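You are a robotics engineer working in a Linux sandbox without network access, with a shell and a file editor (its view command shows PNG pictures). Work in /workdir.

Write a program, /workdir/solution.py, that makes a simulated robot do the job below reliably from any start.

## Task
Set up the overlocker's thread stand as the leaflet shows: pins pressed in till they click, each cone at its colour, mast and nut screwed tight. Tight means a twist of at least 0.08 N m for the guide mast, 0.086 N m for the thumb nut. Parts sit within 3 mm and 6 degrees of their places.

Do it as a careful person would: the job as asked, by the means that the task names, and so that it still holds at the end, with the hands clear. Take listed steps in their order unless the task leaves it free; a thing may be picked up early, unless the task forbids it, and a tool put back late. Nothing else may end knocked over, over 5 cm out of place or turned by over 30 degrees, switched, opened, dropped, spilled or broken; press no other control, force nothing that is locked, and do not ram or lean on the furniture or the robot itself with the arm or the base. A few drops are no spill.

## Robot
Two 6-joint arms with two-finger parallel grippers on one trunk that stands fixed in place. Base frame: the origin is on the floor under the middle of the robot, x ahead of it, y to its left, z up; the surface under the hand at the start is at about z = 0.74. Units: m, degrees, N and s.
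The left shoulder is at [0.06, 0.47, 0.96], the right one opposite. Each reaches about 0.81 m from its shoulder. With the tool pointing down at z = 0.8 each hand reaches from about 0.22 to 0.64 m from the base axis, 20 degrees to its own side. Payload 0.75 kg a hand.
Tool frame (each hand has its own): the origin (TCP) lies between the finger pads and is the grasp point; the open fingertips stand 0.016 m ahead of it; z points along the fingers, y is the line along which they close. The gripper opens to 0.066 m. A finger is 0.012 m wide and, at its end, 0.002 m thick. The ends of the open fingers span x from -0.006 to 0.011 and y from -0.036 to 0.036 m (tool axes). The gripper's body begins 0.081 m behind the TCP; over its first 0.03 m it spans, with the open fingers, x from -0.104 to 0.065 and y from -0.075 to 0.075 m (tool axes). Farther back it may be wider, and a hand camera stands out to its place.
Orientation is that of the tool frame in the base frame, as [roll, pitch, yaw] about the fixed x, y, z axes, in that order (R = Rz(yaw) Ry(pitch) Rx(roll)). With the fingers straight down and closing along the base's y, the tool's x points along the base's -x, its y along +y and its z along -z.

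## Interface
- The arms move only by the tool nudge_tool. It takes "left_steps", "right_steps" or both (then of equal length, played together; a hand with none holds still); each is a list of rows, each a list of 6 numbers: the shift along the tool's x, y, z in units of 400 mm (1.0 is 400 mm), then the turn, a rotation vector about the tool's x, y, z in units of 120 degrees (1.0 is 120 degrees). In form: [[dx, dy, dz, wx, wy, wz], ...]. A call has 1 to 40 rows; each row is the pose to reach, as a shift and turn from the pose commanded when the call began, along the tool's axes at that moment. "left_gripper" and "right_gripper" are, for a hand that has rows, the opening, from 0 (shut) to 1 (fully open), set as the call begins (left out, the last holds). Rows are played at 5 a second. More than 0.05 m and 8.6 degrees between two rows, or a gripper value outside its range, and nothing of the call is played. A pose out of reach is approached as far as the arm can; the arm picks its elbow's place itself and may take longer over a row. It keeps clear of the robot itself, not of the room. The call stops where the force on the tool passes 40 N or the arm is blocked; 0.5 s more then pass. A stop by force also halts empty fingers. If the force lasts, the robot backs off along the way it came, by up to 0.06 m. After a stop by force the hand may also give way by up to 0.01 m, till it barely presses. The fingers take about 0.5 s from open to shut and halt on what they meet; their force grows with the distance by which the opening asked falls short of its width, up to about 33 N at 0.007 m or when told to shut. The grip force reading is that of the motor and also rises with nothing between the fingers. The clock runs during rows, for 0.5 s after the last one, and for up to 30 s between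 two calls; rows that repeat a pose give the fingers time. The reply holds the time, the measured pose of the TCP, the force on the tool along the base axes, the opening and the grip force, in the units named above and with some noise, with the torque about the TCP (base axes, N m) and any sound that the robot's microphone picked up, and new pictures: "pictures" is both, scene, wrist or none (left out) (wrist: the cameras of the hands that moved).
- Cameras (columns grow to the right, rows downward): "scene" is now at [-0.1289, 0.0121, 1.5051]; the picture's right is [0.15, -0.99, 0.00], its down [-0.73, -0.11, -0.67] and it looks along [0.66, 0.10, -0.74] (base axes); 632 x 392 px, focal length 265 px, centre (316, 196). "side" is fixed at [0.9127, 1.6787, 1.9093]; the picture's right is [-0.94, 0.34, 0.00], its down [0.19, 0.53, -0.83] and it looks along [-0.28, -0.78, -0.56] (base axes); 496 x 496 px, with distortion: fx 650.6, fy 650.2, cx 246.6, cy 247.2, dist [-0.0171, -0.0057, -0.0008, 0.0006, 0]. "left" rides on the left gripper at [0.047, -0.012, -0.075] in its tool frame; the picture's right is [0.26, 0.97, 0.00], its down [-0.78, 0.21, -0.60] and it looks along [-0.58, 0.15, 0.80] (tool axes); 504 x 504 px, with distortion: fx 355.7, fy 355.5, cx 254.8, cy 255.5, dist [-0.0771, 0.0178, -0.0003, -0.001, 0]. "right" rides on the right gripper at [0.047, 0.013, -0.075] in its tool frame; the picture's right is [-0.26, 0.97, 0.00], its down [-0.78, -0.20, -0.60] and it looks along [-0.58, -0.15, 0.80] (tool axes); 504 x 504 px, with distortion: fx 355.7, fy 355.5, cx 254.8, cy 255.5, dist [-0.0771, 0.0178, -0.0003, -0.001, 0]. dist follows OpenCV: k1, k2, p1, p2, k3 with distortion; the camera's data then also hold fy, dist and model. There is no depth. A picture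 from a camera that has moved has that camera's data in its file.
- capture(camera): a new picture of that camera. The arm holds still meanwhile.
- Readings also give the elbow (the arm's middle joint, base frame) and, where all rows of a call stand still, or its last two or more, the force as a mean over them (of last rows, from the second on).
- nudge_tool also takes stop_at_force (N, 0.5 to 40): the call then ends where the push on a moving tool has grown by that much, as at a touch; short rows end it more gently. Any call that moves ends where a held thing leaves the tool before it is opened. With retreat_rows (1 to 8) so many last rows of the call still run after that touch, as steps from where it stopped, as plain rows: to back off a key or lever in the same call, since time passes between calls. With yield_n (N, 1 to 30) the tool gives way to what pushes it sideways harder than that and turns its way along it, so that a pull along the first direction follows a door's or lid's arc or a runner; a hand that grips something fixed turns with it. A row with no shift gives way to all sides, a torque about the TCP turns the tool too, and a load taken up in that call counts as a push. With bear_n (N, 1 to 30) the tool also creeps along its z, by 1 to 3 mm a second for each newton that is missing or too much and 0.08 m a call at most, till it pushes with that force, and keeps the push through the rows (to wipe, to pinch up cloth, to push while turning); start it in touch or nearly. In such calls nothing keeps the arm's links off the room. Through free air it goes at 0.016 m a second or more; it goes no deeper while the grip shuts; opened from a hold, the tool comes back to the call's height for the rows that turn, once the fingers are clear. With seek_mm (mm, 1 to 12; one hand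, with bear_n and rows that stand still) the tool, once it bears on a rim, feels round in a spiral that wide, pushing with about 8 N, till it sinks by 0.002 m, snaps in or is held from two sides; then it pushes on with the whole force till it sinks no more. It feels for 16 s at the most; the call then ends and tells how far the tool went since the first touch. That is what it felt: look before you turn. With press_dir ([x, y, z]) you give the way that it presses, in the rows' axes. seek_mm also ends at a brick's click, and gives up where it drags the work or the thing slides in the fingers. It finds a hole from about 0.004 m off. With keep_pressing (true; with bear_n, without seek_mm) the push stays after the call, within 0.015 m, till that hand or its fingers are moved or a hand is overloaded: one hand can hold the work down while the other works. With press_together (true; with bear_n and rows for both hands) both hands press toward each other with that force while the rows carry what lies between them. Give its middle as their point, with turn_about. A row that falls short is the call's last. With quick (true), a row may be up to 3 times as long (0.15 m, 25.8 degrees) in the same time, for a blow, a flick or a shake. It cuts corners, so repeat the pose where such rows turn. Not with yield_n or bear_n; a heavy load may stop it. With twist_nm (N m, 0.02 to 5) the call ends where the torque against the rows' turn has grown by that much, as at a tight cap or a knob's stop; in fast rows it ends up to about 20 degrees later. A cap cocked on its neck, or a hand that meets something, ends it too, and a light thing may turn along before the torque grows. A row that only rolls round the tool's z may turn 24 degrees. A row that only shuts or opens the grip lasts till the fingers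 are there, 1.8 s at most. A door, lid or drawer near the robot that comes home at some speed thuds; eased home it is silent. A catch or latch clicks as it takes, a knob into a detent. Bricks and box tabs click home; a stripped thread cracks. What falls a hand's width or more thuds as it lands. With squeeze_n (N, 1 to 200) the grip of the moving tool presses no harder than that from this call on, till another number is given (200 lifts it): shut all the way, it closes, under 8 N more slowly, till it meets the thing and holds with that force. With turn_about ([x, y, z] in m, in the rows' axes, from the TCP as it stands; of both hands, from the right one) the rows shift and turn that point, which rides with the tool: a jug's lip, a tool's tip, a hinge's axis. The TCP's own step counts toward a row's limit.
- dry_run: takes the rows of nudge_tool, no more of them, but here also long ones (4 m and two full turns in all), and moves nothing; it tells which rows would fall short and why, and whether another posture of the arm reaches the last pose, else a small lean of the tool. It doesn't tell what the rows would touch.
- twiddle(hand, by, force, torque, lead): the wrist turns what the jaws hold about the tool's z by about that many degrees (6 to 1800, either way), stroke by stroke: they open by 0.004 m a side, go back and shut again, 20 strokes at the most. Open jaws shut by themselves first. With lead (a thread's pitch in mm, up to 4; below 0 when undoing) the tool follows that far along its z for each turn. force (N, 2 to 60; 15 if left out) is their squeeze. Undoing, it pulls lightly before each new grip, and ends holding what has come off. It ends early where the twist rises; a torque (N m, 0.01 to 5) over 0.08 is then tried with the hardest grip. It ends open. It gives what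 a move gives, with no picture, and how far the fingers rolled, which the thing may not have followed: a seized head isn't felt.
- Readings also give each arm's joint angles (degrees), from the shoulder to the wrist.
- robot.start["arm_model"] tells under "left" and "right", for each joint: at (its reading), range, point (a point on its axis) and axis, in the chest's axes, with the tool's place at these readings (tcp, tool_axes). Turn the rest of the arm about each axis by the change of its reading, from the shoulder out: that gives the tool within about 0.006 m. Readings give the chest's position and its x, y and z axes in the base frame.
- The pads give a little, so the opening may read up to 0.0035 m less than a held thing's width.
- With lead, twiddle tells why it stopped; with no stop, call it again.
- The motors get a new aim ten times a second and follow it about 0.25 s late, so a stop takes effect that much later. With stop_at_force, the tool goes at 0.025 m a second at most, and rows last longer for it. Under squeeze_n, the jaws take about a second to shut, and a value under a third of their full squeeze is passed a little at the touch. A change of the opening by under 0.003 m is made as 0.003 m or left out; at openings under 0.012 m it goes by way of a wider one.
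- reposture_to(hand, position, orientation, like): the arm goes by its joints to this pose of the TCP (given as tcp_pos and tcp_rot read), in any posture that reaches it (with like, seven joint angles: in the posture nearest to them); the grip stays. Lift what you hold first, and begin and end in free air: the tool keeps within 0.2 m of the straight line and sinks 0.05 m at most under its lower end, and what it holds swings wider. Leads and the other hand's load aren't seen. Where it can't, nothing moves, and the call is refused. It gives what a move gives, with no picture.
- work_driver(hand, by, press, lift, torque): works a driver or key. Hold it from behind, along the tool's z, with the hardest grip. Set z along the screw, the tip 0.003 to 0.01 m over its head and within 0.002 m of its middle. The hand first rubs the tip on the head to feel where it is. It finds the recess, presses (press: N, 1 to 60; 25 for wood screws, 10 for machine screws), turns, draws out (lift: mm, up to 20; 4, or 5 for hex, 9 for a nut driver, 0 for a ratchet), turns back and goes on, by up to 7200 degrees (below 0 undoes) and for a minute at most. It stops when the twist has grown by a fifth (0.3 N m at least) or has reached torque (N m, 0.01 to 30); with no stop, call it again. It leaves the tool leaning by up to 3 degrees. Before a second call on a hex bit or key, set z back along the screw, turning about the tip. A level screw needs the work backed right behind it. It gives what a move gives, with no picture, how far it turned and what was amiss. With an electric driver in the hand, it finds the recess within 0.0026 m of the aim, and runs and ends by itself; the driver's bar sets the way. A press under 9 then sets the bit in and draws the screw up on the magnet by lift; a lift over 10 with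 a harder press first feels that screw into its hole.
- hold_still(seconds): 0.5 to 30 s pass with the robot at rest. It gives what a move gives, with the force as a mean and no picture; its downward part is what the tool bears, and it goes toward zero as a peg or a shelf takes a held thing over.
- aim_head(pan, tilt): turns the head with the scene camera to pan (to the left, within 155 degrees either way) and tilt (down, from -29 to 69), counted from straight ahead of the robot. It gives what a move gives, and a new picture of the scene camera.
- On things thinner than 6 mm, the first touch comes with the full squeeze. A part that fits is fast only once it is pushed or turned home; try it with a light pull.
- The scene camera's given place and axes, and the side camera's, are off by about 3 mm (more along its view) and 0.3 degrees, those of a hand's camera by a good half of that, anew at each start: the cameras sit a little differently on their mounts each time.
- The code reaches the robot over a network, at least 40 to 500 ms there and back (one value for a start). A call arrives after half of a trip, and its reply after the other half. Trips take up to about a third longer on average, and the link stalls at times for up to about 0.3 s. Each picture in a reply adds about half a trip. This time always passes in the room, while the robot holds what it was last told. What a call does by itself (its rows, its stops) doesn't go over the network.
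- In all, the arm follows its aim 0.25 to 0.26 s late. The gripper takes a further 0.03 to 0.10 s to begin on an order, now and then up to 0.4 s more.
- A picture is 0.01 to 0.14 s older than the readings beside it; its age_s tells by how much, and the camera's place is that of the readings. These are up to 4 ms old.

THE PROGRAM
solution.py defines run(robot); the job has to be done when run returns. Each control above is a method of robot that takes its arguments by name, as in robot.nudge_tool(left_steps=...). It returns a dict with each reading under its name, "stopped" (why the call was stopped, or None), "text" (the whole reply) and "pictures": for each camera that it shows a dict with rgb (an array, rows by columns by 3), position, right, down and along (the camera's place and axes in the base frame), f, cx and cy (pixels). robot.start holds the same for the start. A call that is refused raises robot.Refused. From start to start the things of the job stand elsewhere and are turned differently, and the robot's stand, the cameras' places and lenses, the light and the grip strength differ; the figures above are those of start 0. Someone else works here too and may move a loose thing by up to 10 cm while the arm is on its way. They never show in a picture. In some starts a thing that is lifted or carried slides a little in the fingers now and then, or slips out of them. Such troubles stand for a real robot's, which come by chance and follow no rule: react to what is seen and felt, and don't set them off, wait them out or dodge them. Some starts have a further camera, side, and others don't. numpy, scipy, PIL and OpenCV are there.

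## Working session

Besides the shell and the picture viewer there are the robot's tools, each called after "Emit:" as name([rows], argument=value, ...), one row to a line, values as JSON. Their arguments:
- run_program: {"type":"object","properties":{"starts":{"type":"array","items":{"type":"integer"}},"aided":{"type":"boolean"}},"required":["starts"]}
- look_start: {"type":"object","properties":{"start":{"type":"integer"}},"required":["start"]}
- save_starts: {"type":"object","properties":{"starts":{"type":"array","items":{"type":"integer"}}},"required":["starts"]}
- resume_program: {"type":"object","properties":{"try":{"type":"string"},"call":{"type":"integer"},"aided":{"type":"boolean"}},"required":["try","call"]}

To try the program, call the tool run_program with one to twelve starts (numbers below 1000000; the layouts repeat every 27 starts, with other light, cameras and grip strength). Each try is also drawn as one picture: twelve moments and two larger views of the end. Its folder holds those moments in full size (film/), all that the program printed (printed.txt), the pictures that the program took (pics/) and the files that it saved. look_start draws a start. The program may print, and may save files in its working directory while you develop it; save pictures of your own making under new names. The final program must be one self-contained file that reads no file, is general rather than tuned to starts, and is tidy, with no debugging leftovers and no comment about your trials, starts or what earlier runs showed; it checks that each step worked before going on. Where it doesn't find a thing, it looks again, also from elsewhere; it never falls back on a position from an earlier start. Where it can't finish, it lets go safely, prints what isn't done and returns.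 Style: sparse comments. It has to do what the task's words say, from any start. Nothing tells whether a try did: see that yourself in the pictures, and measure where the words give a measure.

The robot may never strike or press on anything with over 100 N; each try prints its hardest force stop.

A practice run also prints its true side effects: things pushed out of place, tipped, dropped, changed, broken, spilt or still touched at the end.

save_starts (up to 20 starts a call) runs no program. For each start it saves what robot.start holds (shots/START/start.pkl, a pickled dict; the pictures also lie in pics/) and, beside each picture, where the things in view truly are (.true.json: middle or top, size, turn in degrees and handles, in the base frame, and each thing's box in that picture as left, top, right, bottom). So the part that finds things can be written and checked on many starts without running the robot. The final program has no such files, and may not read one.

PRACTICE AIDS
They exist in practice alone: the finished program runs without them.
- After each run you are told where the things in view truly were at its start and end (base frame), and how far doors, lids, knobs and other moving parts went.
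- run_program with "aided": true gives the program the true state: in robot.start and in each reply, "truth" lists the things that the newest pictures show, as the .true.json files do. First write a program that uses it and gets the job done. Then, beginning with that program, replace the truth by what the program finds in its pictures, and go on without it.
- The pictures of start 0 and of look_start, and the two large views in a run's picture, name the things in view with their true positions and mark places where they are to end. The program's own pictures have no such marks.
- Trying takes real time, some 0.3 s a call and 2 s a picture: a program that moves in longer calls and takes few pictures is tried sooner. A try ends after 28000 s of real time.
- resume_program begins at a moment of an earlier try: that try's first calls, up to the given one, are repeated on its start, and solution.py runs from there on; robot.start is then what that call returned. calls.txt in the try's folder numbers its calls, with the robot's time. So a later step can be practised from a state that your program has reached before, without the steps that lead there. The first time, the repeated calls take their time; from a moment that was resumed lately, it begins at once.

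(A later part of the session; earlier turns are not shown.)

```bash
cd /workdir && cat src/g_hands.py
```

```text
# ---------------------------------------------------------------- moving

class Hands:
    """Plays motions and keeps the arms' state up to date."""

    def __init__(self, robot):
        self.robot = robot
        self.left, self.right = self.arms = [Arm(name, robot.start) for name in ("left", "right")]
        self.reply, self.snaps = robot.start, 0

    def other(self, arm):
        return self.left if arm is self.right else self.right

    def take(self, reply):
        self.reply = reply
        self.snaps += "snap" in reply["text"]
        for arm in self.arms:
            before = arm.q
            arm.read(reply)
            arm.wound = np.clip(arm.wound - arm.q + before, -arm.band(), arm.band())
            if arm.held:
                arm.held.pose = arm.pose() @ arm.hold

    def send(self, poses, **options):
        """Plays rows to the given commanded poses. Returns whether the call was stopped or fell short."""
        self.take(self.robot.nudge_tool(**{arm.name + "_steps": arm.steps(p) for arm, p in poses.items()}, **options))
        stopped = bool(self.reply["stopped"]) or "out of reach" in self.reply["text"]
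        for arm, p in poses.items():
            arm.aim = p[-1]
            if stopped:
                arm.lose_aim()
        if "left the tool" in self.reply["text"] and any(arm.held for arm in poses):
            self.take(self.robot.hold_still(seconds=1.5))
        for arm in self.arms:
            if arm.held and arm.opening < 0.45 * arm.held.width(HANDLING[arm.held.kind].height):
                part, arm.held = arm.held, None
                part.pose = flat(*part.pose.p[:2], part.pose.yaw)
                raise Trouble(f"the {part} has slipped out of the fingers")
        return stopped

    def play(self, commands, **options):
        """Sends joint commands, a list for each arm. Returns whether it stopped early."""
        poses = {arm: arm.rows(c) for arm, c in commands.items()}
        n = max(map(len, poses.values()))
        poses = {arm: p + p[-1:] * (n - len(p)) for arm, p in poses.items()}
        return any(self.send({arm: p[k:k + 40] for arm, p in poses.items()}, **options) for k in range(0, n, 40))

    def follow(self, paths, learn=True, rest=3, **options):
        """Runs joint paths with sag and friction allowed for."""
        led = {arm: arm.lead(path) for arm, path in paths.items()}
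        stopped = self.play({arm: c + c[-1:] * rest for arm, (c, _) in led.items()}, **options)
        for arm, path in paths.items():
            arm.wound = np.where(led[arm][1], 0.9 * arm.way * arm.band(), arm.wound)
            if learn and not stopped:
                arm.learn(path[-1], led[arm][1])
        return stopped

    def shift(self, arm, by, rows=2):
        """Moves the commanded pose without turning it. How the joints follow shows how far they are wound up."""
        before, arm.wound = arm.q, arm.wound + arm.led_by(by)
        if self.send({arm: [arm.aim.moved(by)] * rows}):
            raise Trouble("the hand was stopped")
        seen = np.clip((arm.q - before) / np.expm1((0.5 + 0.2 * rows) / CREEP), -arm.band(), arm.band())
        arm.wound += (seen - arm.wound) * np.where(abs(arm.q - before) > 0.11 * RAD, 1, 0.5 * (rows > 2))

    def creep(self, arm, point, goal, way, beyond=0.0, fine=False):
        """Leads a point of the tool along a way to the goal and the distance beyond, in steps that each undo the drift of the last.

        It ends early where the point is held up. Returns how far the point is past the goal."""
        owed, patience = 0, 5
        for _ in range(40):
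            miss = goal - arm.pose()(point)
            ahead = miss @ way
            drift = miss - way * ahead
            note("      creep", miss * 1e3, round(owed * 1e3, 1), arm.force)  #D
            if ahead + beyond < 0.0005 or owed > 0.004 + max(ahead, 0) or owed > 0.0012 and -arm.force @ way > 9:
                break
            step, rows = min(ahead + beyond, np.clip(0.5 * (ahead - 0.002), 0.002, 0.003)), 2
            if fine and -0.0015 < ahead < 0.0045:
                step, rows = 0.0009, 14
                if patience and 0.0008 < ahead < 0.002 and norm(drift) > 0.0003:
                    step, patience = 0, patience - 1
            self.shift(arm, arm.shift_for(point, 0.9 * drift + way * step, way, 0.5 + 0.2 * rows), rows)
            owed = max(0.9 * owed + step - ahead + (goal - arm.pose()(point)) @ way, 0)
        return (arm.pose()(point) - goal) @ way

    def grip(self, arm, width, wait=4, **options):
        self.send({arm: [arm.aim] * wait}, **{arm.name + "_gripper": min(width / OPEN, 1.0)}, **options)

    def look(self, *arms):
        """Views from the hands' cameras, with the readings of the same moment."""
        self.send({arm: [arm.aim] for arm in arms}, pictures="wrist")
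        return [View(self.reply["pictures"][arm.name], arm, self.other(arm)) for arm in arms]

    def regain_aim(self, arm, q):
        """Goes to the joint angles by an absolute command, so that the commanded pose is known again."""
        pose = arm.chain(q)[0]
        self.take(self.robot.reposture_to(hand=arm.name, position=pose.p.tolist(), like=np.insert(q / RAD, 2, 0).tolist(),
                                          orientation=Rotation.from_matrix(pose.R).as_euler("xyz", degrees=True).tolist()))
        arm.aim, arm.unsure = pose, False
        arm.bias[0] = 0
```

```bash
cd /workdir && cat src/i_handle.py
```

```text
# ---------------------------------------------------------------- picking and placing


class Handler(Room):
    """Picks parts up and sets them down."""

    def choose(self, part, target, arms=None):
        """The cheapest way to take a part to a target pose: cost, arm and grip."""
        how, best = HANDLING[part.kind], (np.inf, None, None)
        pose = part.pose.moved(UP * 0.004 * part.lying)
        for arm in arms or self.arms:
            here, there = self.space(arm, touch=[part], alone=True), self.space(arm, without=[part], alone=True)
            for cost, grip in sorted(grips(part), key=first):
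                if cost < best[0]:
                    extra, tool = best_turn(here, part.kind, grip, pose, how.lift)
                    if target and cost + extra < best[0]:
                        extra += best_turn(there, part.kind, grip, target, how.drop + 0.02)[0]
                    if cost + extra < best[0]:
                        best = cost + extra, arm, pose.inv() @ tool
        return best

    def post(self, arm, points, other=None, opening=OPEN, without=(), pitch=45 * RAD, distance=0.19):
        """Takes a hand to where its camera sees the points well. Returns whether there is such a place."""
        screens = np.vstack([self.balls(*without), self.other_balls(arm)])
        pose = self.space(arm).viewpoint(points, distance, opening, screens, other, pitch)
        if pose:
            self.move(arm, pose, opening)
        return bool(pose)

    def post_watcher(self, arm, point, across):
        """Lets the other hand watch a point that the arm works at, across the line from an eye. Returns that hand, or None."""
        near = [p for p in self.parts if p is arm.held or p.kind == "guide" or norm((p.pose.p - point)[:2]) < 0.012]
        points, watcher = point + np.outer([-0.005, 0.005, 0.015], UP), self.other(arm)
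        return watcher if self.post(watcher, points, across, OPEN, [self.base, *near], 30 * RAD) else None

    def grasp(self, arm, part, grip, squeeze):
        """Looks at a part from near by, and shuts the fingers on it."""
        how, views = HANDLING[part.kind], []
        ready = grip.moved(-grip.axis * APPROACH)
        self.go_home(self.other(arm))
        if part.kind in (*RODS, "guide") or part.fallen:
            points = part.pose(np.linspace(grip(PAD), grip(PAD) - UP * min(0.04, how.height), 3))
            if self.post(arm, points, (part.pose @ ready)(arm.mount.p), OPEN, [part], 35 * RAD):
                views += self.look(arm)
        self.move(arm, part.pose @ ready, how.opening)
        views += self.look(arm)
        fit = locate(part, views, 0.01)
        note("pick", part, arm.name, "tilt", round(np.arccos(-grip.axis[2] * 0.99999) / RAD), fit and (fit.count, round(fit.share, 2), part.pose.to(fit.pose)[:3] * 1e3, against(self, part, fit.pose)), part.colour and share_of(views, part.colour, part.pose(np.outer([0.02, 0.035, 0.05], UP))))  #D
        keep(self, "pick", part, views, fit)  #D
        if not fit or fit.share < 0.45 or not part.has_colour(views):
            raise Trouble(f"the {part} is not where it was")
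        part.pose = fit.pose
        tool = part.pose @ grip
        if part.lying:
            tool.p[2] += max(TABLE + 0.001 - tool(FINGER)[:, 2].min(), 0)
        self.close_in(arm, tool)
        self.grip(arm, 0, 15 if squeeze < 8 else 7, squeeze_n=squeeze)
        note("  gripped", arm.opening, self.reply[arm.name + "_grasp_force"], (arm.pose()(PAD) - tool(PAD)) * 1e3)  #D
        if abs(arm.opening + 0.001 - part.width(grip(PAD)[2])) > 0.004:
            self.release(arm, how.opening)
            raise Trouble(f"the {part} is not in the fingers")
        arm.held, arm.hold = part, arm.pose().inv() @ part.pose
        arm.hold.p[1] -= arm.hold(grip(PAD))[1]

    def pick(self, arm, part, grip):
        how = HANDLING[part.kind]
        self.grasp(arm, part, grip, how.squeeze)
        self.line(arm, arm.pose().moved((part.pose.axis if part.kind in RODS and not part.fallen else UP) * how.lift), 0.008)

    def stand_up(self, mast):
        """Takes the lying mast near its top, so loosely that it swings upright as it is lifted, and stands it on the table."""
        options, heading = [], np.arctan2(mast.pose.axis[1], mast.pose.axis[0])
        for arm in self.arms:
            space = self.space(arm, touch=[mast], alone=True)
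            for neck, way, tilt, cant, share in product((0.145, 0.18), (0, np.pi), range(-56, 57, 8), range(-30, 31, 10), (0, 0.5, 1)):
                point, R = mast.pose(UP * neck) - UP * 0.001, tool_axes(heading + way, tilt * RAD)
                tool = Pose(point, turn(mast.pose.axis * cant * RAD) @ R) @ Pose(-PAD)
                top = Pose(point + share * (mast.pose.p - point) + UP * (neck + 0.02), R) @ Pose(-PAD)
                cost = space.cost([tool, tool @ Pose(-UP * APPROACH), top], 0.036) + 3 * (R[:, 0] @ mast.pose.axis > 0) + 30 * neck
                options.append((cost + (tilt / 30) ** 2 + (cant / 15) ** 2 + abs(share - 0.5), arm, neck, tool, top))
        cost, arm, neck, tool, top = min(options, key=first)
        note("stand up", mast, round(cost, 1), arm.name, round(np.arccos(-tool.axis[2] * 0.99999) / RAD), round(np.arcsin(tool.R[2, 1]) / RAD))  #D
        if cost == np.inf:
            raise Trouble("the fallen mast can't be taken up")
        self.grasp(arm, mast, mast.pose.inv() @ tool, 4)
        if self.line(arm, top, 0.005):
            self.line(arm, top, 0.005)
        self.grip(arm, 0, 7, squeeze_n=200)
        mast.pose = Pose(arm.pose()(PAD) - UP * neck)
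        arm.hold = arm.pose().inv() @ mast.pose
        watcher = self.other(arm)
        posted = self.post(watcher, mast.pose(np.outer([0, 0.04, 0.09], UP)), arm.camera().p, OPEN, [mast], 25 * RAD, 0.25)
        if self.measure_hold(arm, self.glance(arm, [arm, posted and watcher])).share < 0.4:
            raise Trouble("the mast is not to be seen in the fingers")
        self.put_away(arm)

    def close_in(self, arm, tool, point=PAD):
        for back in (0.022, 0.009):
            self.line(arm, tool.moved(-tool.axis * back), 0.008)
        if self.creep(arm, point, tool(point), tool.axis) < -0.004:
            self.line(arm, tool.moved(-tool.axis * APPROACH))
            raise Trouble("something is in the fingers' way")

    def release(self, arm, opening):
        arm.held = None
        self.grip(arm, opening, 3)
        tool = arm.pose()
        self.line(arm, tool.moved(-tool.axis * APPROACH))

    def anchor(self, view, arm, kind):
        """A hand's view of the arm's work, shifted so that it sees the seat for a kind of part in its known place."""
        eye = view.arm
        if eye is not arm:
            side = np.sign(arm.pose().inv()(eye.camera().p)[1])
            view = view.without(arm.pose()((FINGER[:12] + [0, arm.opening / 2, 0]) * [1, side, 1]), 0.001)
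        model = {"guide": mast_model, "nut": stud_model}.get(kind)
        pose = self.base.pose @ Pose(STUD) if model else self.base.pose
        clear = view.without(arm.held.balls()[:, :3], 0.004) if arm.held and kind != "guide" else view
        fit = Fit(model or self.unhidden(self.base), [clear], pose, np.r_[[0.0015] * 3, [0.001] * 3], (6, 3, 2.5))
        note("    anchor", view.arm.name, fit.count, round(fit.share, 2), (fit.pose.p - pose.p) * 1e3)  #D
        if fit.count > 12 and fit.share > 0.3:
            eye.drift = pose @ fit.pose.inv()
        if eye.drift:
            view.pose, view.anchored = eye.drift @ view.pose, True
        return view

    def peek(self, arm):
        """The hand steps aside to see past the part that it holds. Returns the views that it gets."""
        tool, space, load = arm.pose(), self.space(arm), arm.held.balls(arm.hold)
        sides = [tool.moved(tool.R @ [-0.012, y, 0] * [1, 1, 0] + UP * 0.005) for y in (-0.045, 0.045)]
        cost, side = min([(space.cost([side], arm.opening) + max(0.01 - space.gap(arm.solve(side), arm.opening, load), 0) * 1e3, side)
                          for side in sides if arm.solve(side) is not None], key=first, default=(np.inf, None))
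        note("  peek", round(cost, 1))  #D
        if cost > 20:
            return []
        self.line(arm, side)
        view = self.glance(arm, [arm], arm.held.kind)[0].without(arm.held.balls()[:, :3], 0.005)
        self.line(arm, tool)
        return [view]

    def glance(self, arm, eyes, kind=None):
        return [self.anchor(view, arm, kind) for view in self.look(*filter(None, eyes))]

    def measure_hold(self, arm, views):
        """Finds how the held part lies in the fingers: it may have slid, or swung about their closing line."""
        part, tool, views = arm.held, arm.pose(), [view.carried(arm) for view in views]
        pivot = tool.R[:, 1]
        about, step = swing(part.pose, tool(PAD), pivot), 0.001 / max(HANDLING[part.kind].height, 0.04)
        changes = lattice((about, 8 * step, step), (slide(unit(cross(pivot, UP))), 0.003, 0.001), (Z, 0.008, 0.002), (slide(pivot), 0.002, 0.001))

        def fitted(guess):
            return Fit(part.model, views, guess, np.r_[[0.003] * 3, [0.05] * 3], (4, 3, 2.5))

        fit, moved = fitted(part.pose), fitted(search(part.model, views, part.pose, changes)[0])
        fit = moved if moved.count > 1.04 * fit.count else fit
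        if fit.share < 0.5:
            note("  held?", fit.count, round(fit.share, 2))  #D
            guesses = [Pose(tool(PAD), turn(pivot * a)) @ Pose(-tool(PAD)) @ part.pose for a in np.arange(-96, 97, 4) * RAD]
            found = [search(part.model, views, guess, lattice((swing(guess, tool(PAD), pivot), 2 * RAD, step), (slide(guess.axis), 0.024, 0.003),
                                                              (slide(cross(pivot, guess.axis)), 0.004, 0.002))) for guess in guesses]
            wide = fitted(search(part.model, views, max(found, key=lambda f: f[1])[0], changes)[0])
            fit = wide if wide.share > max(0.45, 1.3 * fit.share) and wide.count > fit.count else fit
        note("  held", fit.count, round(fit.share, 2), part.pose.to(fit.pose)[:3] * 1e3, part.pose.to(fit.pose)[3:] / RAD, against(self, part, fit.pose))  #D
        keep(self, "held", part, views, fit)  #D
        if fit.share > 0.35:
            part.pose, arm.hold = fit.pose, tool.inv() @ fit.pose
        return fit

    def measure_lean(self, arm, pin, views):
        """A pin has some play in its hole."""
        views = [view.without(arm.held.balls()[:, :3], 0.005) for view in views] + self.peek(arm)
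        model, leans = pin.above(0.016), lattice((ROLL, 0.05, 0.008), (PITCH, 0.05, 0.008))
        upright = Pose(pin.pose.p, self.base.pose.R)
        fit = Fit(model, views, search(model, views, upright, leans)[0], np.r_[[0.0003] * 3, [0.03] * 3], (3, 2.5))
        note("  lean", fit.count, round(fit.share, 2), fit.doubt[3:5] / RAD, upright.to(fit.pose)[3:5] / RAD, against(self, pin, fit.pose))  #D
        keep(self, "lean", pin, views, fit)  #D
        if fit.count <= 12:
            raise Trouble("the pin is not to be seen")
        return fit.pose

    def bring(self, arm, target, height):
        """Carries the held part to a height over the target, and returns the target turned to suit the hand."""
        kind = arm.held.kind
        cost, tool = best_turn(self.space(arm, alone=True), kind, arm.hold.inv(), target, height)
        if cost == np.inf:
            raise Trouble(f"the {arm.held} can't be brought to its place")
        self.move(arm, tool.moved(UP * height))
        return tool @ arm.hold

    def thread(self, arm, seat, pin=None):
        """Lowers the held part into or over its place, far enough to be guided by it.

        Returns the seat's pose and the hand that has watched."""
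        part, kind, how = arm.held, arm.held.kind, HANDLING[arm.held.kind]
        target = self.bring(arm, self.base.pose @ seat, how.drop + 0.022)
        entry, tries = target.moved(UP * how.drop), 0
        watcher = self.post_watcher(arm, entry.p, arm.camera().p)

        def over(height):
            self.line(arm, entry.moved(UP * height) @ arm.hold.inv(), 0.008)

        for _ in range(7):
            views = self.glance(arm, [arm, watcher], kind)
            if watcher and not any(view.anchored for view in views):
                raise Trouble(f"the place of the {part} is not where it was")
            self.measure_hold(arm, views)
            if part.pose.lean > 15 * RAD:
                raise Trouble(f"the {part} has swung in the fingers")
            if part.pose.lean > 4 * RAD:
                over(0.022)
                continue
            if pin:
                entry.p = self.measure_lean(arm, pin, views)(UP * 0.09)
            elif kind == "guide" and not views[0].anchored:
                self.peek(arm)
                self.measure_hold(arm, views := self.glance(arm, [arm, watcher], kind))
            blind = kind == "mast" or kind == "pin" and not shown(views[0], part.pose.p)
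            if watcher and (blind or tries) and self.post_watcher(arm, entry.p, views[1].pose.p):
                views += self.glance(arm, [watcher], kind)
                if blind and level(views[1].pose.p - entry.p) @ level(views[2].pose.p - entry.p) < 0.8:
                    del views[0]
                self.measure_hold(arm, views)
            over(0.012)
            if self.enter(arm, watcher, entry.p + rz(2.4 * tries) @ [0.001 * (tries > 1), 0, 0]):
                return target, watcher
            tries += 1
            self.hover(arm, entry.p)
        raise Trouble(f"the {part} won't go into its place")

    def hover(self, arm, entry):
        """Lifts the held part straight up till it is clear of the entry."""
        self.line(arm, arm.pose().moved(UP * (entry[2] + 0.022 - arm.held.pose.p[2])), 0.008)

    def enter(self, arm, watcher, entry):
        """Feels whether the held part's foot gets past the entry, then looks that it has not just given way in the fingers."""
        part = arm.held
        depth = self.creep(arm, arm.hold.p, entry, -UP, 0.004, part.kind != "cone")
        note("  try", (part.pose.p - entry) * 1e3, arm.force)  #D
        if not 0.0027 < depth < 0.011:
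            return False
        if part.kind in ("pin", "cone"):
            return True
        self.shift(arm, UP * (depth - min(HANDLING[part.kind].drop - 0.005, 0.009)), 3)
        self.measure_hold(arm, self.glance(arm, [arm, watcher], part.kind))
        note("  in", (part.pose.p - entry) * 1e3, arm.force)  #D
        return entry[2] - part.pose.p[2] > 0.0035

    def lower(self, arm, target):
        """Lowers the held part to the target."""
        self.line(arm, arm.pose().moved(target.p + UP * 0.009 - arm.held.pose.p), 0.006, learn=False)
        self.creep(arm, arm.hold.p, target.p + UP * 0.001, -UP)
        note("  down", (arm.held.pose.p - target.p) * 1e3, arm.force)  #D

    def plan_aside(self, part, target, keep_off=False):
        """The best free spot on the table from which a part can be taken to the target: cost, arm, grip and spot."""
        home, best = part.pose, (np.inf, None, None, None)
        for yaw in target.yaw + np.array([0, -0.8, 0.8]) if part.kind == "guide" else [home.yaw]:
            points, room = self.spots(part, yaw, keep_off)
            rough = (np.maximum(0.04 - room, 0) / 0.012) ** 2
            rough += (np.maximum(np.min([norm((points - arm.shoulder)[:, :2]) for arm in self.arms], 0) - 0.56, 0) / 0.02) ** 2
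            for place in home.p, target.p:
                shoulder = min((arm.shoulder for arm in self.arms), key=lambda shoulder: norm(shoulder - place))
                rough += (np.maximum(abs(norm((points - shoulder)[:, :2]) - 0.44) - 0.1, 0) / 0.06) ** 2
            for _ in range(20):
                if rough.min(initial=np.inf) < best[0]:
                    k = np.argmin(rough)
                    spot = Pose(points[k], rz(yaw))
                    cost, arm, grip = self.choose(part, spot)
                    part.pose = spot
                    cost += 0.5 * rough[k] + self.choose(part, target)[0]
                    part.pose, best = home, min(best, (cost, arm, grip, spot), key=first)
                    rough[norm(points - spot.p) < 0.04] = np.inf
        return best

    def set_aside(self, part, cost, arm, grip, spot):
        note("aside", part, round(cost, 1), arm and arm.name, spot and spot.p)  #D
        if cost == np.inf:
            raise Trouble(f"there is no free spot for the {part}")
        self.pick(arm, part, grip)
        self.put_down(arm, spot)

    def put_down(self, arm, spot):
        part = arm.held
        spot = self.bring(arm, spot, 0.025)
        watcher = self.post_watcher(arm, spot.p + UP * 0.02, arm.camera().p) if part.kind in RODS else None
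        for height in (0.016, 0.008) if watcher else (0.008,):
            self.measure_hold(arm, self.glance(arm, [arm, watcher]) if watcher else self.look(arm))
            self.line(arm, spot.moved(UP * height) @ arm.hold.inv(), 0.008)
        self.creep(arm, arm.hold.p, spot.p + UP * 0.001, -UP)
        self.release(arm, HANDLING[part.kind].opening)
        part.pose = flat(*part.pose.p[:2], part.pose.yaw)

    def nearest_spot(self, arm):
        """The nearest spot for the held part that is free and handy, or None."""
        part, options = arm.held, []
        space, (points, room) = self.space(arm, alone=True), self.spots(part, part.pose.yaw)
        rough = 10 * norm(points - part.pose.p) + (np.maximum(0.05 - room, 0) / 0.015) ** 2
        rough += 30 * np.maximum(norm((points - arm.shoulder)[:, :2]) - 0.56, 0)
        if part.kind in RODS:
            rough += 30 * np.maximum(norm(points - self.other(arm).shoulder) - 0.85, 0)
        for k in np.argsort(rough)[:400:8]:
            spot = Pose(points[k], rz(part.pose.yaw))
            options.append((rough[k] + best_turn(space, part.kind, arm.hold.inv(), spot, 0.025)[0], spot))
        cost, spot = min(options, key=first, default=(np.inf, None))
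        note("put away", part, round(cost, 1), spot and spot.p)  #D
        return spot if cost < np.inf else None

    def put_away(self, arm):
        """Stands the held part on the table. One that has swung too far for that is laid down as it hangs."""
        self.go_home(self.other(arm))
        if spot := self.nearest_spot(arm):
            return self.put_down(arm, spot)
        balls = arm.held.balls()
        arm.hold = arm.pose().inv() @ flat(*balls[:, :2].mean(0), arm.held.pose.yaw, (balls[:, 2] - balls[:, 3]).min())
        if not (spot := self.nearest_spot(arm)):
            raise Trouble(f"there is no free spot for the {arm.held}")
        self.lower(arm, self.bring(arm, spot, 0.025))
        self.release(arm, HANDLING[arm.held.kind].opening)

    def drag(self, goal):
        """Pulls the base by its stud toward a point, if possible along the line on which the fingers close."""
        start, best = self.base.pose(STUD + UP * 0.008), (np.inf, None, None, None)
        shift = (goal - start) * [1, 1, 0]
        for arm in self.arms:
            space = self.space(arm, touch=[self.base], alone=True)
            for share, skew, tilt in product((1, 0.6, 0.3), range(-90, 91, 15), range(-30, 51, 5)):
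                tool = Pose(start, tool_axes(arm.heading(start) + skew * RAD, tilt * RAD)) @ Pose(-PAD)
                cost = pull_cost(arm, start, shift * share) + (tilt / 35) ** 2 - 3 * (tool.R[:, 1] @ unit(shift)) ** 2 + 15 - 12 * share
                if cost < best[0]:
                    poses = [tool.moved(-tool.axis * APPROACH)] + [tool.moved(shift * share * k) for k in np.linspace(0, 1.05, 5)]
                    best = min(best, (cost + space.cost(poses, 0.03), arm, tool, shift * share), key=first)
        cost, arm, tool, shift = best
        note("drag", round(cost, 1), arm and arm.name, shift, tool and round(np.arccos(-tool.axis[2] * 0.9999) / RAD))  #D
        if cost == np.inf:
            raise Trouble("the base's stud is out of reach")
        self.go_home(self.other(arm))
        self.move(arm, tool.moved(-tool.axis * APPROACH), 0.03)
        if not self.base_in_place(self.look(arm)):
            raise Trouble("the base is not where it was")
        self.close_in(arm, tool)
        self.grip(arm, 0, 6, squeeze_n=200)
        tool = arm.pose()
        self.haul(arm, shift)
        self.set_base(dragged(self.base.pose, (arm.pose().p - tool.p) * [1, 1, 0])[-1])
        self.relax(arm)
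        self.release(arm, 0.03)

    def haul(self, arm, shift):
        """Draws the hand in steadily, with the soft waist led ahead as far as keeps the hand on its line."""
        tool, way, q = arm.pose(), unit(shift), arm.q
        across, n = cross(way, UP), int(norm(shift) / 0.009) + 1
        lead = -4.2 * RAD * arm.side * (way @ rz(arm.heading(tool.p))[:, 1])
        for shares in np.linspace(0, 1, 8 * n + 1)[1:].reshape(n, 8):
            path = [arm.solve(tool.moved((shift + 0.009 * way) * share - 0.004 * UP), q) for share in shares]
            if any(q is None for q in path) or self.play({arm: [q - arm.lag(q, 0) + lead * np.eye(6)[0] for q in path]}):
                break
            q, off = path[-1], (arm.pose().p - tool.p) @ across
            note("    haul", round((arm.pose().p - tool.p) @ way * 1e3), round(off * 1e3), round(lead / RAD, 1), arm.force, arm.opening)  #D
            if abs(off) > 0.015 or arm.opening < 0.003:
                break
            lead = np.clip(lead + 1.2 * arm.side * off, -4.6 * RAD, 4.6 * RAD)

    def relax(self, arm):
        self.play({arm: [arm.q - arm.lag(arm.q, 0)] * 2})
```

```bash
cd /workdir && cat src/j_job.py
```

```text
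# ---------------------------------------------------------------- the job

# Height of the grip, width there, opening, squeeze and twist for screwing. The mast must be the tighter one.
SCREWS = {"mast": (0.1975, 0.021, 0.036, 60, 0.15), "nut": (0.015, 0.03, 0.046, 13, 0.12)}
# How much the guide's droop lessens while the nut comes down on it by one turn.
DROOP_PER_TURN = 2.6 * RAD
# How far the guide is set ahead, since the tightening nut takes it along.
LEAD = 1.2 * RAD


class Job(Handler):
    checked = False

    def shift_base(self):
        """Clears the way and pulls the base to where the arms can work on it from above."""
        for _ in range(6):
            poses, in_way = self.plan_shift()
            note("shift", round(remoteness(self.base.pose, self.arms), 1), poses and round(remoteness(poses[-1], self.arms), 1), [str(p) for p in in_way], self.reply["clock"])  #D
            if not poses or remoteness(self.base.pose, self.arms) < remoteness(poses[-1], self.arms) + 1.5:
                break
            lane = np.min([off_base(pose, GRID) for pose in poses], 0) < 0.012
            for part in in_way:
                seat = SEATS[part.kind][COLOURS.index(part.colour) if part.colour else 0]
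                self.set_aside(part, *self.plan_aside(part, poses[-1] @ seat, lane))
            self.drag(poses[-1](STUD))
            self.find_base()
        self.base.fast = True

    def fetch(self, kind):
        """Picks up a part for the open seat that is hardest to serve. Returns the arm that holds it."""
        options = []
        for slot, seat in enumerate(SEATS[kind]):
            if slot not in self.seated(kind):
                parts = self.loose(kind, COLOURS[slot] if kind == "cone" else None)
                if not parts:
                    raise Trouble(f"a {kind} is not to be seen")
                options.append(min([(*self.choose(part, self.base.pose @ seat), part, slot, parts) for part in parts], key=first))
        cost, arm, grip, part, slot, parts = max(options, key=first)
        note("fetch", kind, slot, [round(float(cost), 1)], self.reply["clock"])  #D
        if cost > 5 and (kind not in RODS or cost == np.inf):
            target = self.base.pose @ SEATS[kind][slot]
            handy = min(parts, key=lambda p: self.choose(p, None)[0] + 10 * norm(p.pose.p - target.p))
            plan = self.plan_aside(handy, target)
            if plan[0] + 3 < cost:
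                self.set_aside(part := handy, *plan)
                cost, arm, grip = self.choose(part, target)
                note("fetch", kind, slot, [round(float(cost), 1)], self.reply["clock"])  #D
        if cost == np.inf:
            raise Trouble(f"no {kind} can be taken to its place")
        self.pick(arm, part, grip)
        part.slot = slot
        return arm

    def mount(self, kind):
        arm = next((arm for arm in self.arms if arm.held), None) or self.fetch(kind)
        part, slot = arm.held, arm.held.slot
        seat = SEATS[kind][slot]
        target, watcher = self.thread(arm, seat, self.seated("pin")[slot] if kind == "holder" else None)
        if kind == "pin":
            part.fast = self.press(arm, arm.hold(UP * HANDLING[kind].height), target.p, 21)
            if not part.fast:
                self.measure_hold(arm, self.glance(arm, [arm, watcher]))
                if part.pose.p[2] > target.p[2] + 0.007 or part.pose.lean > 4 * RAD:
                    raise Trouble("the pin has jammed")
        elif kind not in SCREWS:
            self.lower(arm, target)
        self.release(arm, HANDLING[kind].opening)
        if not self.sitting(part.put(self.base, slot), self.glance(arm, [arm, watcher], kind)):
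            part.seat, part.fast = None, False
            raise Trouble(f"the {part} has not stayed in its place")
        note("  left", part, against(self, part, part.pose))  #D

    def press(self, arm, point, hole, limit):
        """Bears down harder and harder, with a point of the tool steered over the hole. Returns whether something clicked."""
        tool, snaps, lead = arm.pose(), self.snaps, np.zeros(3)
        for force in np.arange(3, 42, 2.5):
            lead[:2] = np.clip(lead[:2] + 0.7 * (hole - arm.pose()(point))[:2], -0.012, 0.012)
            q = arm.solve(tool.moved(lead), arm.q)
            if q is None or self.play({arm: [q - arm.lag(q, arm.way) + arm.give(q, -UP * force)] * 3}):
                break
            note("  press", force, (arm.pose()(point) - np.r_[hole[:2], tool(point)[2]]) * 1e3, lead[:2] * 1e3, arm.force)  #D
            if self.snaps > snaps or tool.p[2] - arm.pose().p[2] > 0.013 or arm.force[2] > limit:
                break
        self.relax(arm)
        return self.snaps > snaps

    def tamp(self, pin):
        """Presses a pin home from above with the fingertips, when it is too tight for the pads' friction."""
        top, options = pin.pose(UP * 0.09), []
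        for arm in self.arms:
            space = self.space(arm, touch=[pin], alone=True)
            for skew, tilt in product(range(-90, 91, 15), range(0, 51, 5)):
                tip = np.array([0.004 + min(tilt, 10) * 0.0003, 0, 0.0158])
                tool = Pose(top, tool_axes(arm.heading(top) + skew * RAD, tilt * RAD)) @ Pose(-tip)
                options.append((space.cost([tool, tool.moved(UP * 0.025)], 0.004) + (tilt / 15) ** 2, arm, tool, tip))
        cost, arm, tool, tip = min(options, key=first)
        note("tamp", round(cost, 1), arm.name, round(np.arccos(-tool.axis[2] * 0.9999) / RAD))  #D
        if cost == np.inf:
            raise Trouble("the pin is out of reach")
        self.go_home(self.other(arm))
        self.move(arm, tool.moved(UP * 0.025), 0.002)
        fit = self.sitting(pin, self.glance(arm, [arm, self.post_watcher(arm, top - UP * 0.02, arm.camera().p)]))
        if not fit:
            raise Trouble("the pin is not in its hole")
        seen = fit.pose(UP * 0.09)
        home = norm(seen - top) < 0.004
        seen[:2] += 0.3 * (top - seen)[:2]
        self.line(arm, tool.moved(seen - top + UP * 0.012), 0.008)
        self.creep(arm, tip, seen + UP * 0.001, -UP)
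        pin.fast = self.press(arm, tip, top, 31) or home and abs(arm.pose()(tip)[2] - top[2]) < 0.0012
        note("  tamped", (arm.pose()(tip) - top) * 1e3, pin.fast)  #D
        self.line(arm, arm.pose().moved(UP * 0.03))
        if not pin.fast:
            raise Trouble("the pin has not clicked")

    def screw(self, part, angle):
        """Turns a part in strokes of the upright hand. It is fast once the twist has stopped two strokes running."""
        height, width, opening, squeeze, twist = SCREWS[part.kind]
        point = part.pose.p + UP * height
        arm = min(self.arms, key=lambda a: norm((point - a.shoulder)[:2]))
        tilt = np.clip((norm((point - arm.shoulder)[:2]) - 0.495) / WRIST, 0, 8 * RAD)
        tool = Pose(point, tool_axes(arm.heading(point), tilt)) @ Pose(-PAD * [0, 1, 1])
        pivot, stops, there = PAD * [0, 1, 1], 0, True
        self.go_home(self.other(arm))
        self.move(arm, tool.moved(UP * 0.022), OPEN, [part])
        while there and stops < 2 and (abs(angle) > RAD or stops):
            swing = 24 * RAD if stops else np.clip(angle / 2, -150 * RAD, 150 * RAD)
            self.roll(arm, -swing, 24 * RAD, **{arm.name + "_gripper": opening / OPEN})
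            miss = arm.pose()(pivot) - point
            if norm(miss[:2]) > 0.002 or not -0.006 < miss[2] < 0.002:
                self.close_in(arm, tool @ Pose(R=rz(-swing)), pivot)
            self.grip(arm, 0, 7, squeeze_n=squeeze if swing > 0 else 200)
            there = abs(arm.opening + 0.001 - width) < 0.004
            if there:
                stopped = self.roll(arm, swing, (4 if stops else 10) * RAD, **({"twist_nm": twist} if swing > 0 else {}))
                stops = stops + 1 if "torque grew" in self.reply["text"] else 0
                squeeze += 5 * (stopped and not stops)
                angle = max(angle - 2 * swing, 0)
            note("  stroke", round(swing / RAD), miss * 1e3, arm.opening, self.reply[arm.name + "_moment"][2], round(-arm.side * arm.q[5] / RAD), (arm.pose()(pivot) - point) * 1e3, stops)  #D
            self.grip(arm, opening, 2)
            stops and self.look(arm) and note("    ", against(self, part, part.pose), [(t["name"][-4:], t["yaw"], t["tilt"]) for t in self.robot.truth if t["name"] in ("guide mast", "thumb nut", "thread guide")])  #D
        part.fast = stops == 2
        self.line(arm, arm.pose().moved(UP * 0.02))
        self.grip(arm, OPEN, 1)
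        if not there:
            raise Trouble(f"the {part} is not on its thread")

    def tighten(self, part):
        self.screw(part, 16 * np.pi)
        if not part.fast:
            raise Trouble(f"the {part} does not get tight")

    def sight_guide(self, guide):
        """Looks how far the guide is turned against the base, and how far it droops."""
        points = guide.pose([[x, BAR, GUIDE_TOP] for x in (-0.03, 0, 0.03)])
        others = [p for p in self.parts if p.kind in ("guide", "nut", "mast")]
        for arm in sorted(self.arms, key=lambda arm: norm(arm.shoulder - guide.pose.p)):
            self.go_home(self.other(arm))
            if self.post(arm, points, None, OPEN, others, 55 * RAD, 0.24):
                fit = self.fit_guide(guide, self.look(arm))
                angle = wrap(fit.pose.yaw - self.base.pose.yaw)
                note("  askew", fit.count, round(fit.share, 2), round(angle / RAD, 1), fit.doubt[3:] / RAD, against(self, guide, fit.pose))  #D
                if fit.share > 0.5:
                    return angle, fit.pose.lean
        raise Trouble("the guide is not to be seen")

    def square(self, guide, nut):
        """The nut takes the guide along as it comes down on it, so the guide is set straight just before it is clamped."""
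        for _ in range(16):
            askew, droop = self.sight_guide(guide)
            if not nut.fast and abs(askew - LEAD) > (10 if droop > 2.2 * RAD else 1.5) * RAD:
                self.swing_guide(guide)
            elif not nut.fast and droop > 2.2 * RAD:
                self.screw(nut, 2 * np.pi * np.clip(droop / DROOP_PER_TURN - 0.7, 0.25, 1.65))
            else:
                guide.fast = True
                return
        raise Trouble("the guide stays askew")

    def swing_guide(self, guide):
        """The fingers go astride the guide's bar and lead it over the cones."""
        target, options = self.base.pose @ SEATS["guide"][0] @ Pose(R=rz(LEAD)), []
        angle = wrap(target.yaw - guide.pose.yaw)
        poses = [guide.pose.moved(0, UP * a) for a in np.linspace(0, np.clip(angle, -0.8, 0.8), 4)]
        for arm in self.arms:
            space = self.space(arm, touch=[guide], alone=True)
            for x, heading, tilt in product((-0.09, -0.06, -0.03, 0.03, 0.06, 0.09), (0, np.pi), range(-30, 56, 10)):
                grip = Pose((x, BAR, 0.004), tool_axes(heading, tilt * RAD)) @ Pose(-PAD)
                tools = [pose @ grip @ Pose(-UP * back) for pose in poses[::3] for back in (APPROACH, 0)]
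                options.append((space.cost(tools, 0.036) + (tilt / 40) ** 2 + 0.06 / abs(x), arm, grip))
        cost, arm, grip = min(options, key=first)
        note("swing", round(cost, 1), arm.name, grip(PAD), round(np.arccos(-grip.axis[2] * 0.9999) / RAD))  #D
        if cost == np.inf:
            raise Trouble("the guide is out of reach")
        self.go_home(self.other(arm))
        self.move(arm, guide.pose @ grip @ Pose(-UP * APPROACH), 0.036)
        self.close_in(arm, guide.pose @ grip)
        self.grip(arm, 0.017, 3, squeeze_n=5)
        for pose in poses[1:]:
            self.line(arm, pose @ grip, 0.004, learn=False)
        for _ in range(6):
            miss = (pose @ grip)(PAD) - arm.pose()(PAD)
            note("    lead", miss * 1e3, round(miss @ pose.R[:, 1] * 1e3, 1), arm.force, arm.opening)  #D
            if abs(miss @ pose.R[:, 1]) < 0.0007:
                break
            self.shift(arm, 0.8 * miss)
        guide.seat, guide.pose = self.base.pose.inv() @ pose, pose
        self.relax(arm)
        self.release(arm, 0.036)

    def inspect(self):
        """A last look at the guide, which the nut may have taken along."""
        if abs(self.sight_guide(self.seated("guide")[0])[0]) > 6 * RAD:
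            print("Not done: the guide is clamped askew.")
        self.checked = True

    def roll(self, arm, angle, step, **options):
        """Rolls the hand about its own axis to an angle of the last joint."""
        by = angle + arm.side * arm.q[5]
        n = int(abs(by) / step) + 1
        return self.send({arm: [arm.aim @ Pose(R=rz(by * min(k / n, 1))) for k in range(1, n + 2)]}, **options)

    def next_step(self):
        """What is to be done next, as words and as a call; None when all is done."""
        if self.clear is None:
            return "find the parts", self.first_look
        for mast in self.loose("mast"):
            if mast.lying and len(self.free_arms()) == 2:
                return "stand the mast up", partial(self.stand_up, mast)
        if not self.base.fast:
            return "bring the base into reach", self.shift_base
        for kind, seats in SEATS.items():
            seated = self.seated(kind)
            for part in seated.values():
                if kind == "pin" and not part.fast:
                    return f"press pin {len(seated)} home", partial(self.tamp, part)
            if len(seated) < len(seats):
                return f"put {kind} {len(seated) + 1} of {len(seats)} in its place", partial(self.mount, kind)
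            if kind == "nut" and not self.seated("guide")[0].fast:
                return "set the guide straight", partial(self.square, self.seated("guide")[0], seated[0])
            if kind in SCREWS and not seated[0].fast:
                return f"screw the {kind} tight", partial(self.tighten, seated[0])
        return None if self.checked else ("check the stand", self.inspect)

    def recover(self):
        """Gets the hands free and finds everything anew. An upright rod stays in the hand."""
        self.rise()
        for arm in self.arms:
            if part := arm.held:
                entry = (self.base.pose @ SEATS[part.kind][part.slot or 0])(UP * HANDLING[part.kind].drop)
                if norm((entry - part.pose.p)[:2]) < 0.015 and part.pose.p[2] < entry[2] + 0.015:
                    self.hover(arm, entry)
                if part.kind in RODS and part.slot is not None and not part.fallen:
                    self.bring(arm, Pose((0.42, 0.38 * arm.side, 0.92)), 0.01)
                    return self.find_base()
                self.put_away(arm)
        if self.clear is not None:
            self.look_round()

    def leave(self):
        """Sets down what is still held, and takes the hands away."""
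        for action in [partial(self.put_away, arm) for arm in self.arms if arm.held] + [self.rise] * 2:
            try:
                action()
            except (Trouble, self.robot.Refused) as trouble:
                print(f"On leaving: {trouble}.")


def run(robot):
    job, failures, upset = Job(robot), Counter(), False
    while step := job.next_step():
        words, action = step
        try:
            (job.recover if upset else action)()
            upset = False
        except (Trouble, robot.Refused) as trouble:
            print(f"Trying to {words}: {trouble}.")
            for arm in job.arms:
                arm.failed.append(arm.pose())
            upset = True
            failures[words] += 1
            if failures[words] > 7:
                print(f"Not done: {words}, and all that follows.")
                break
    job.leave()
```

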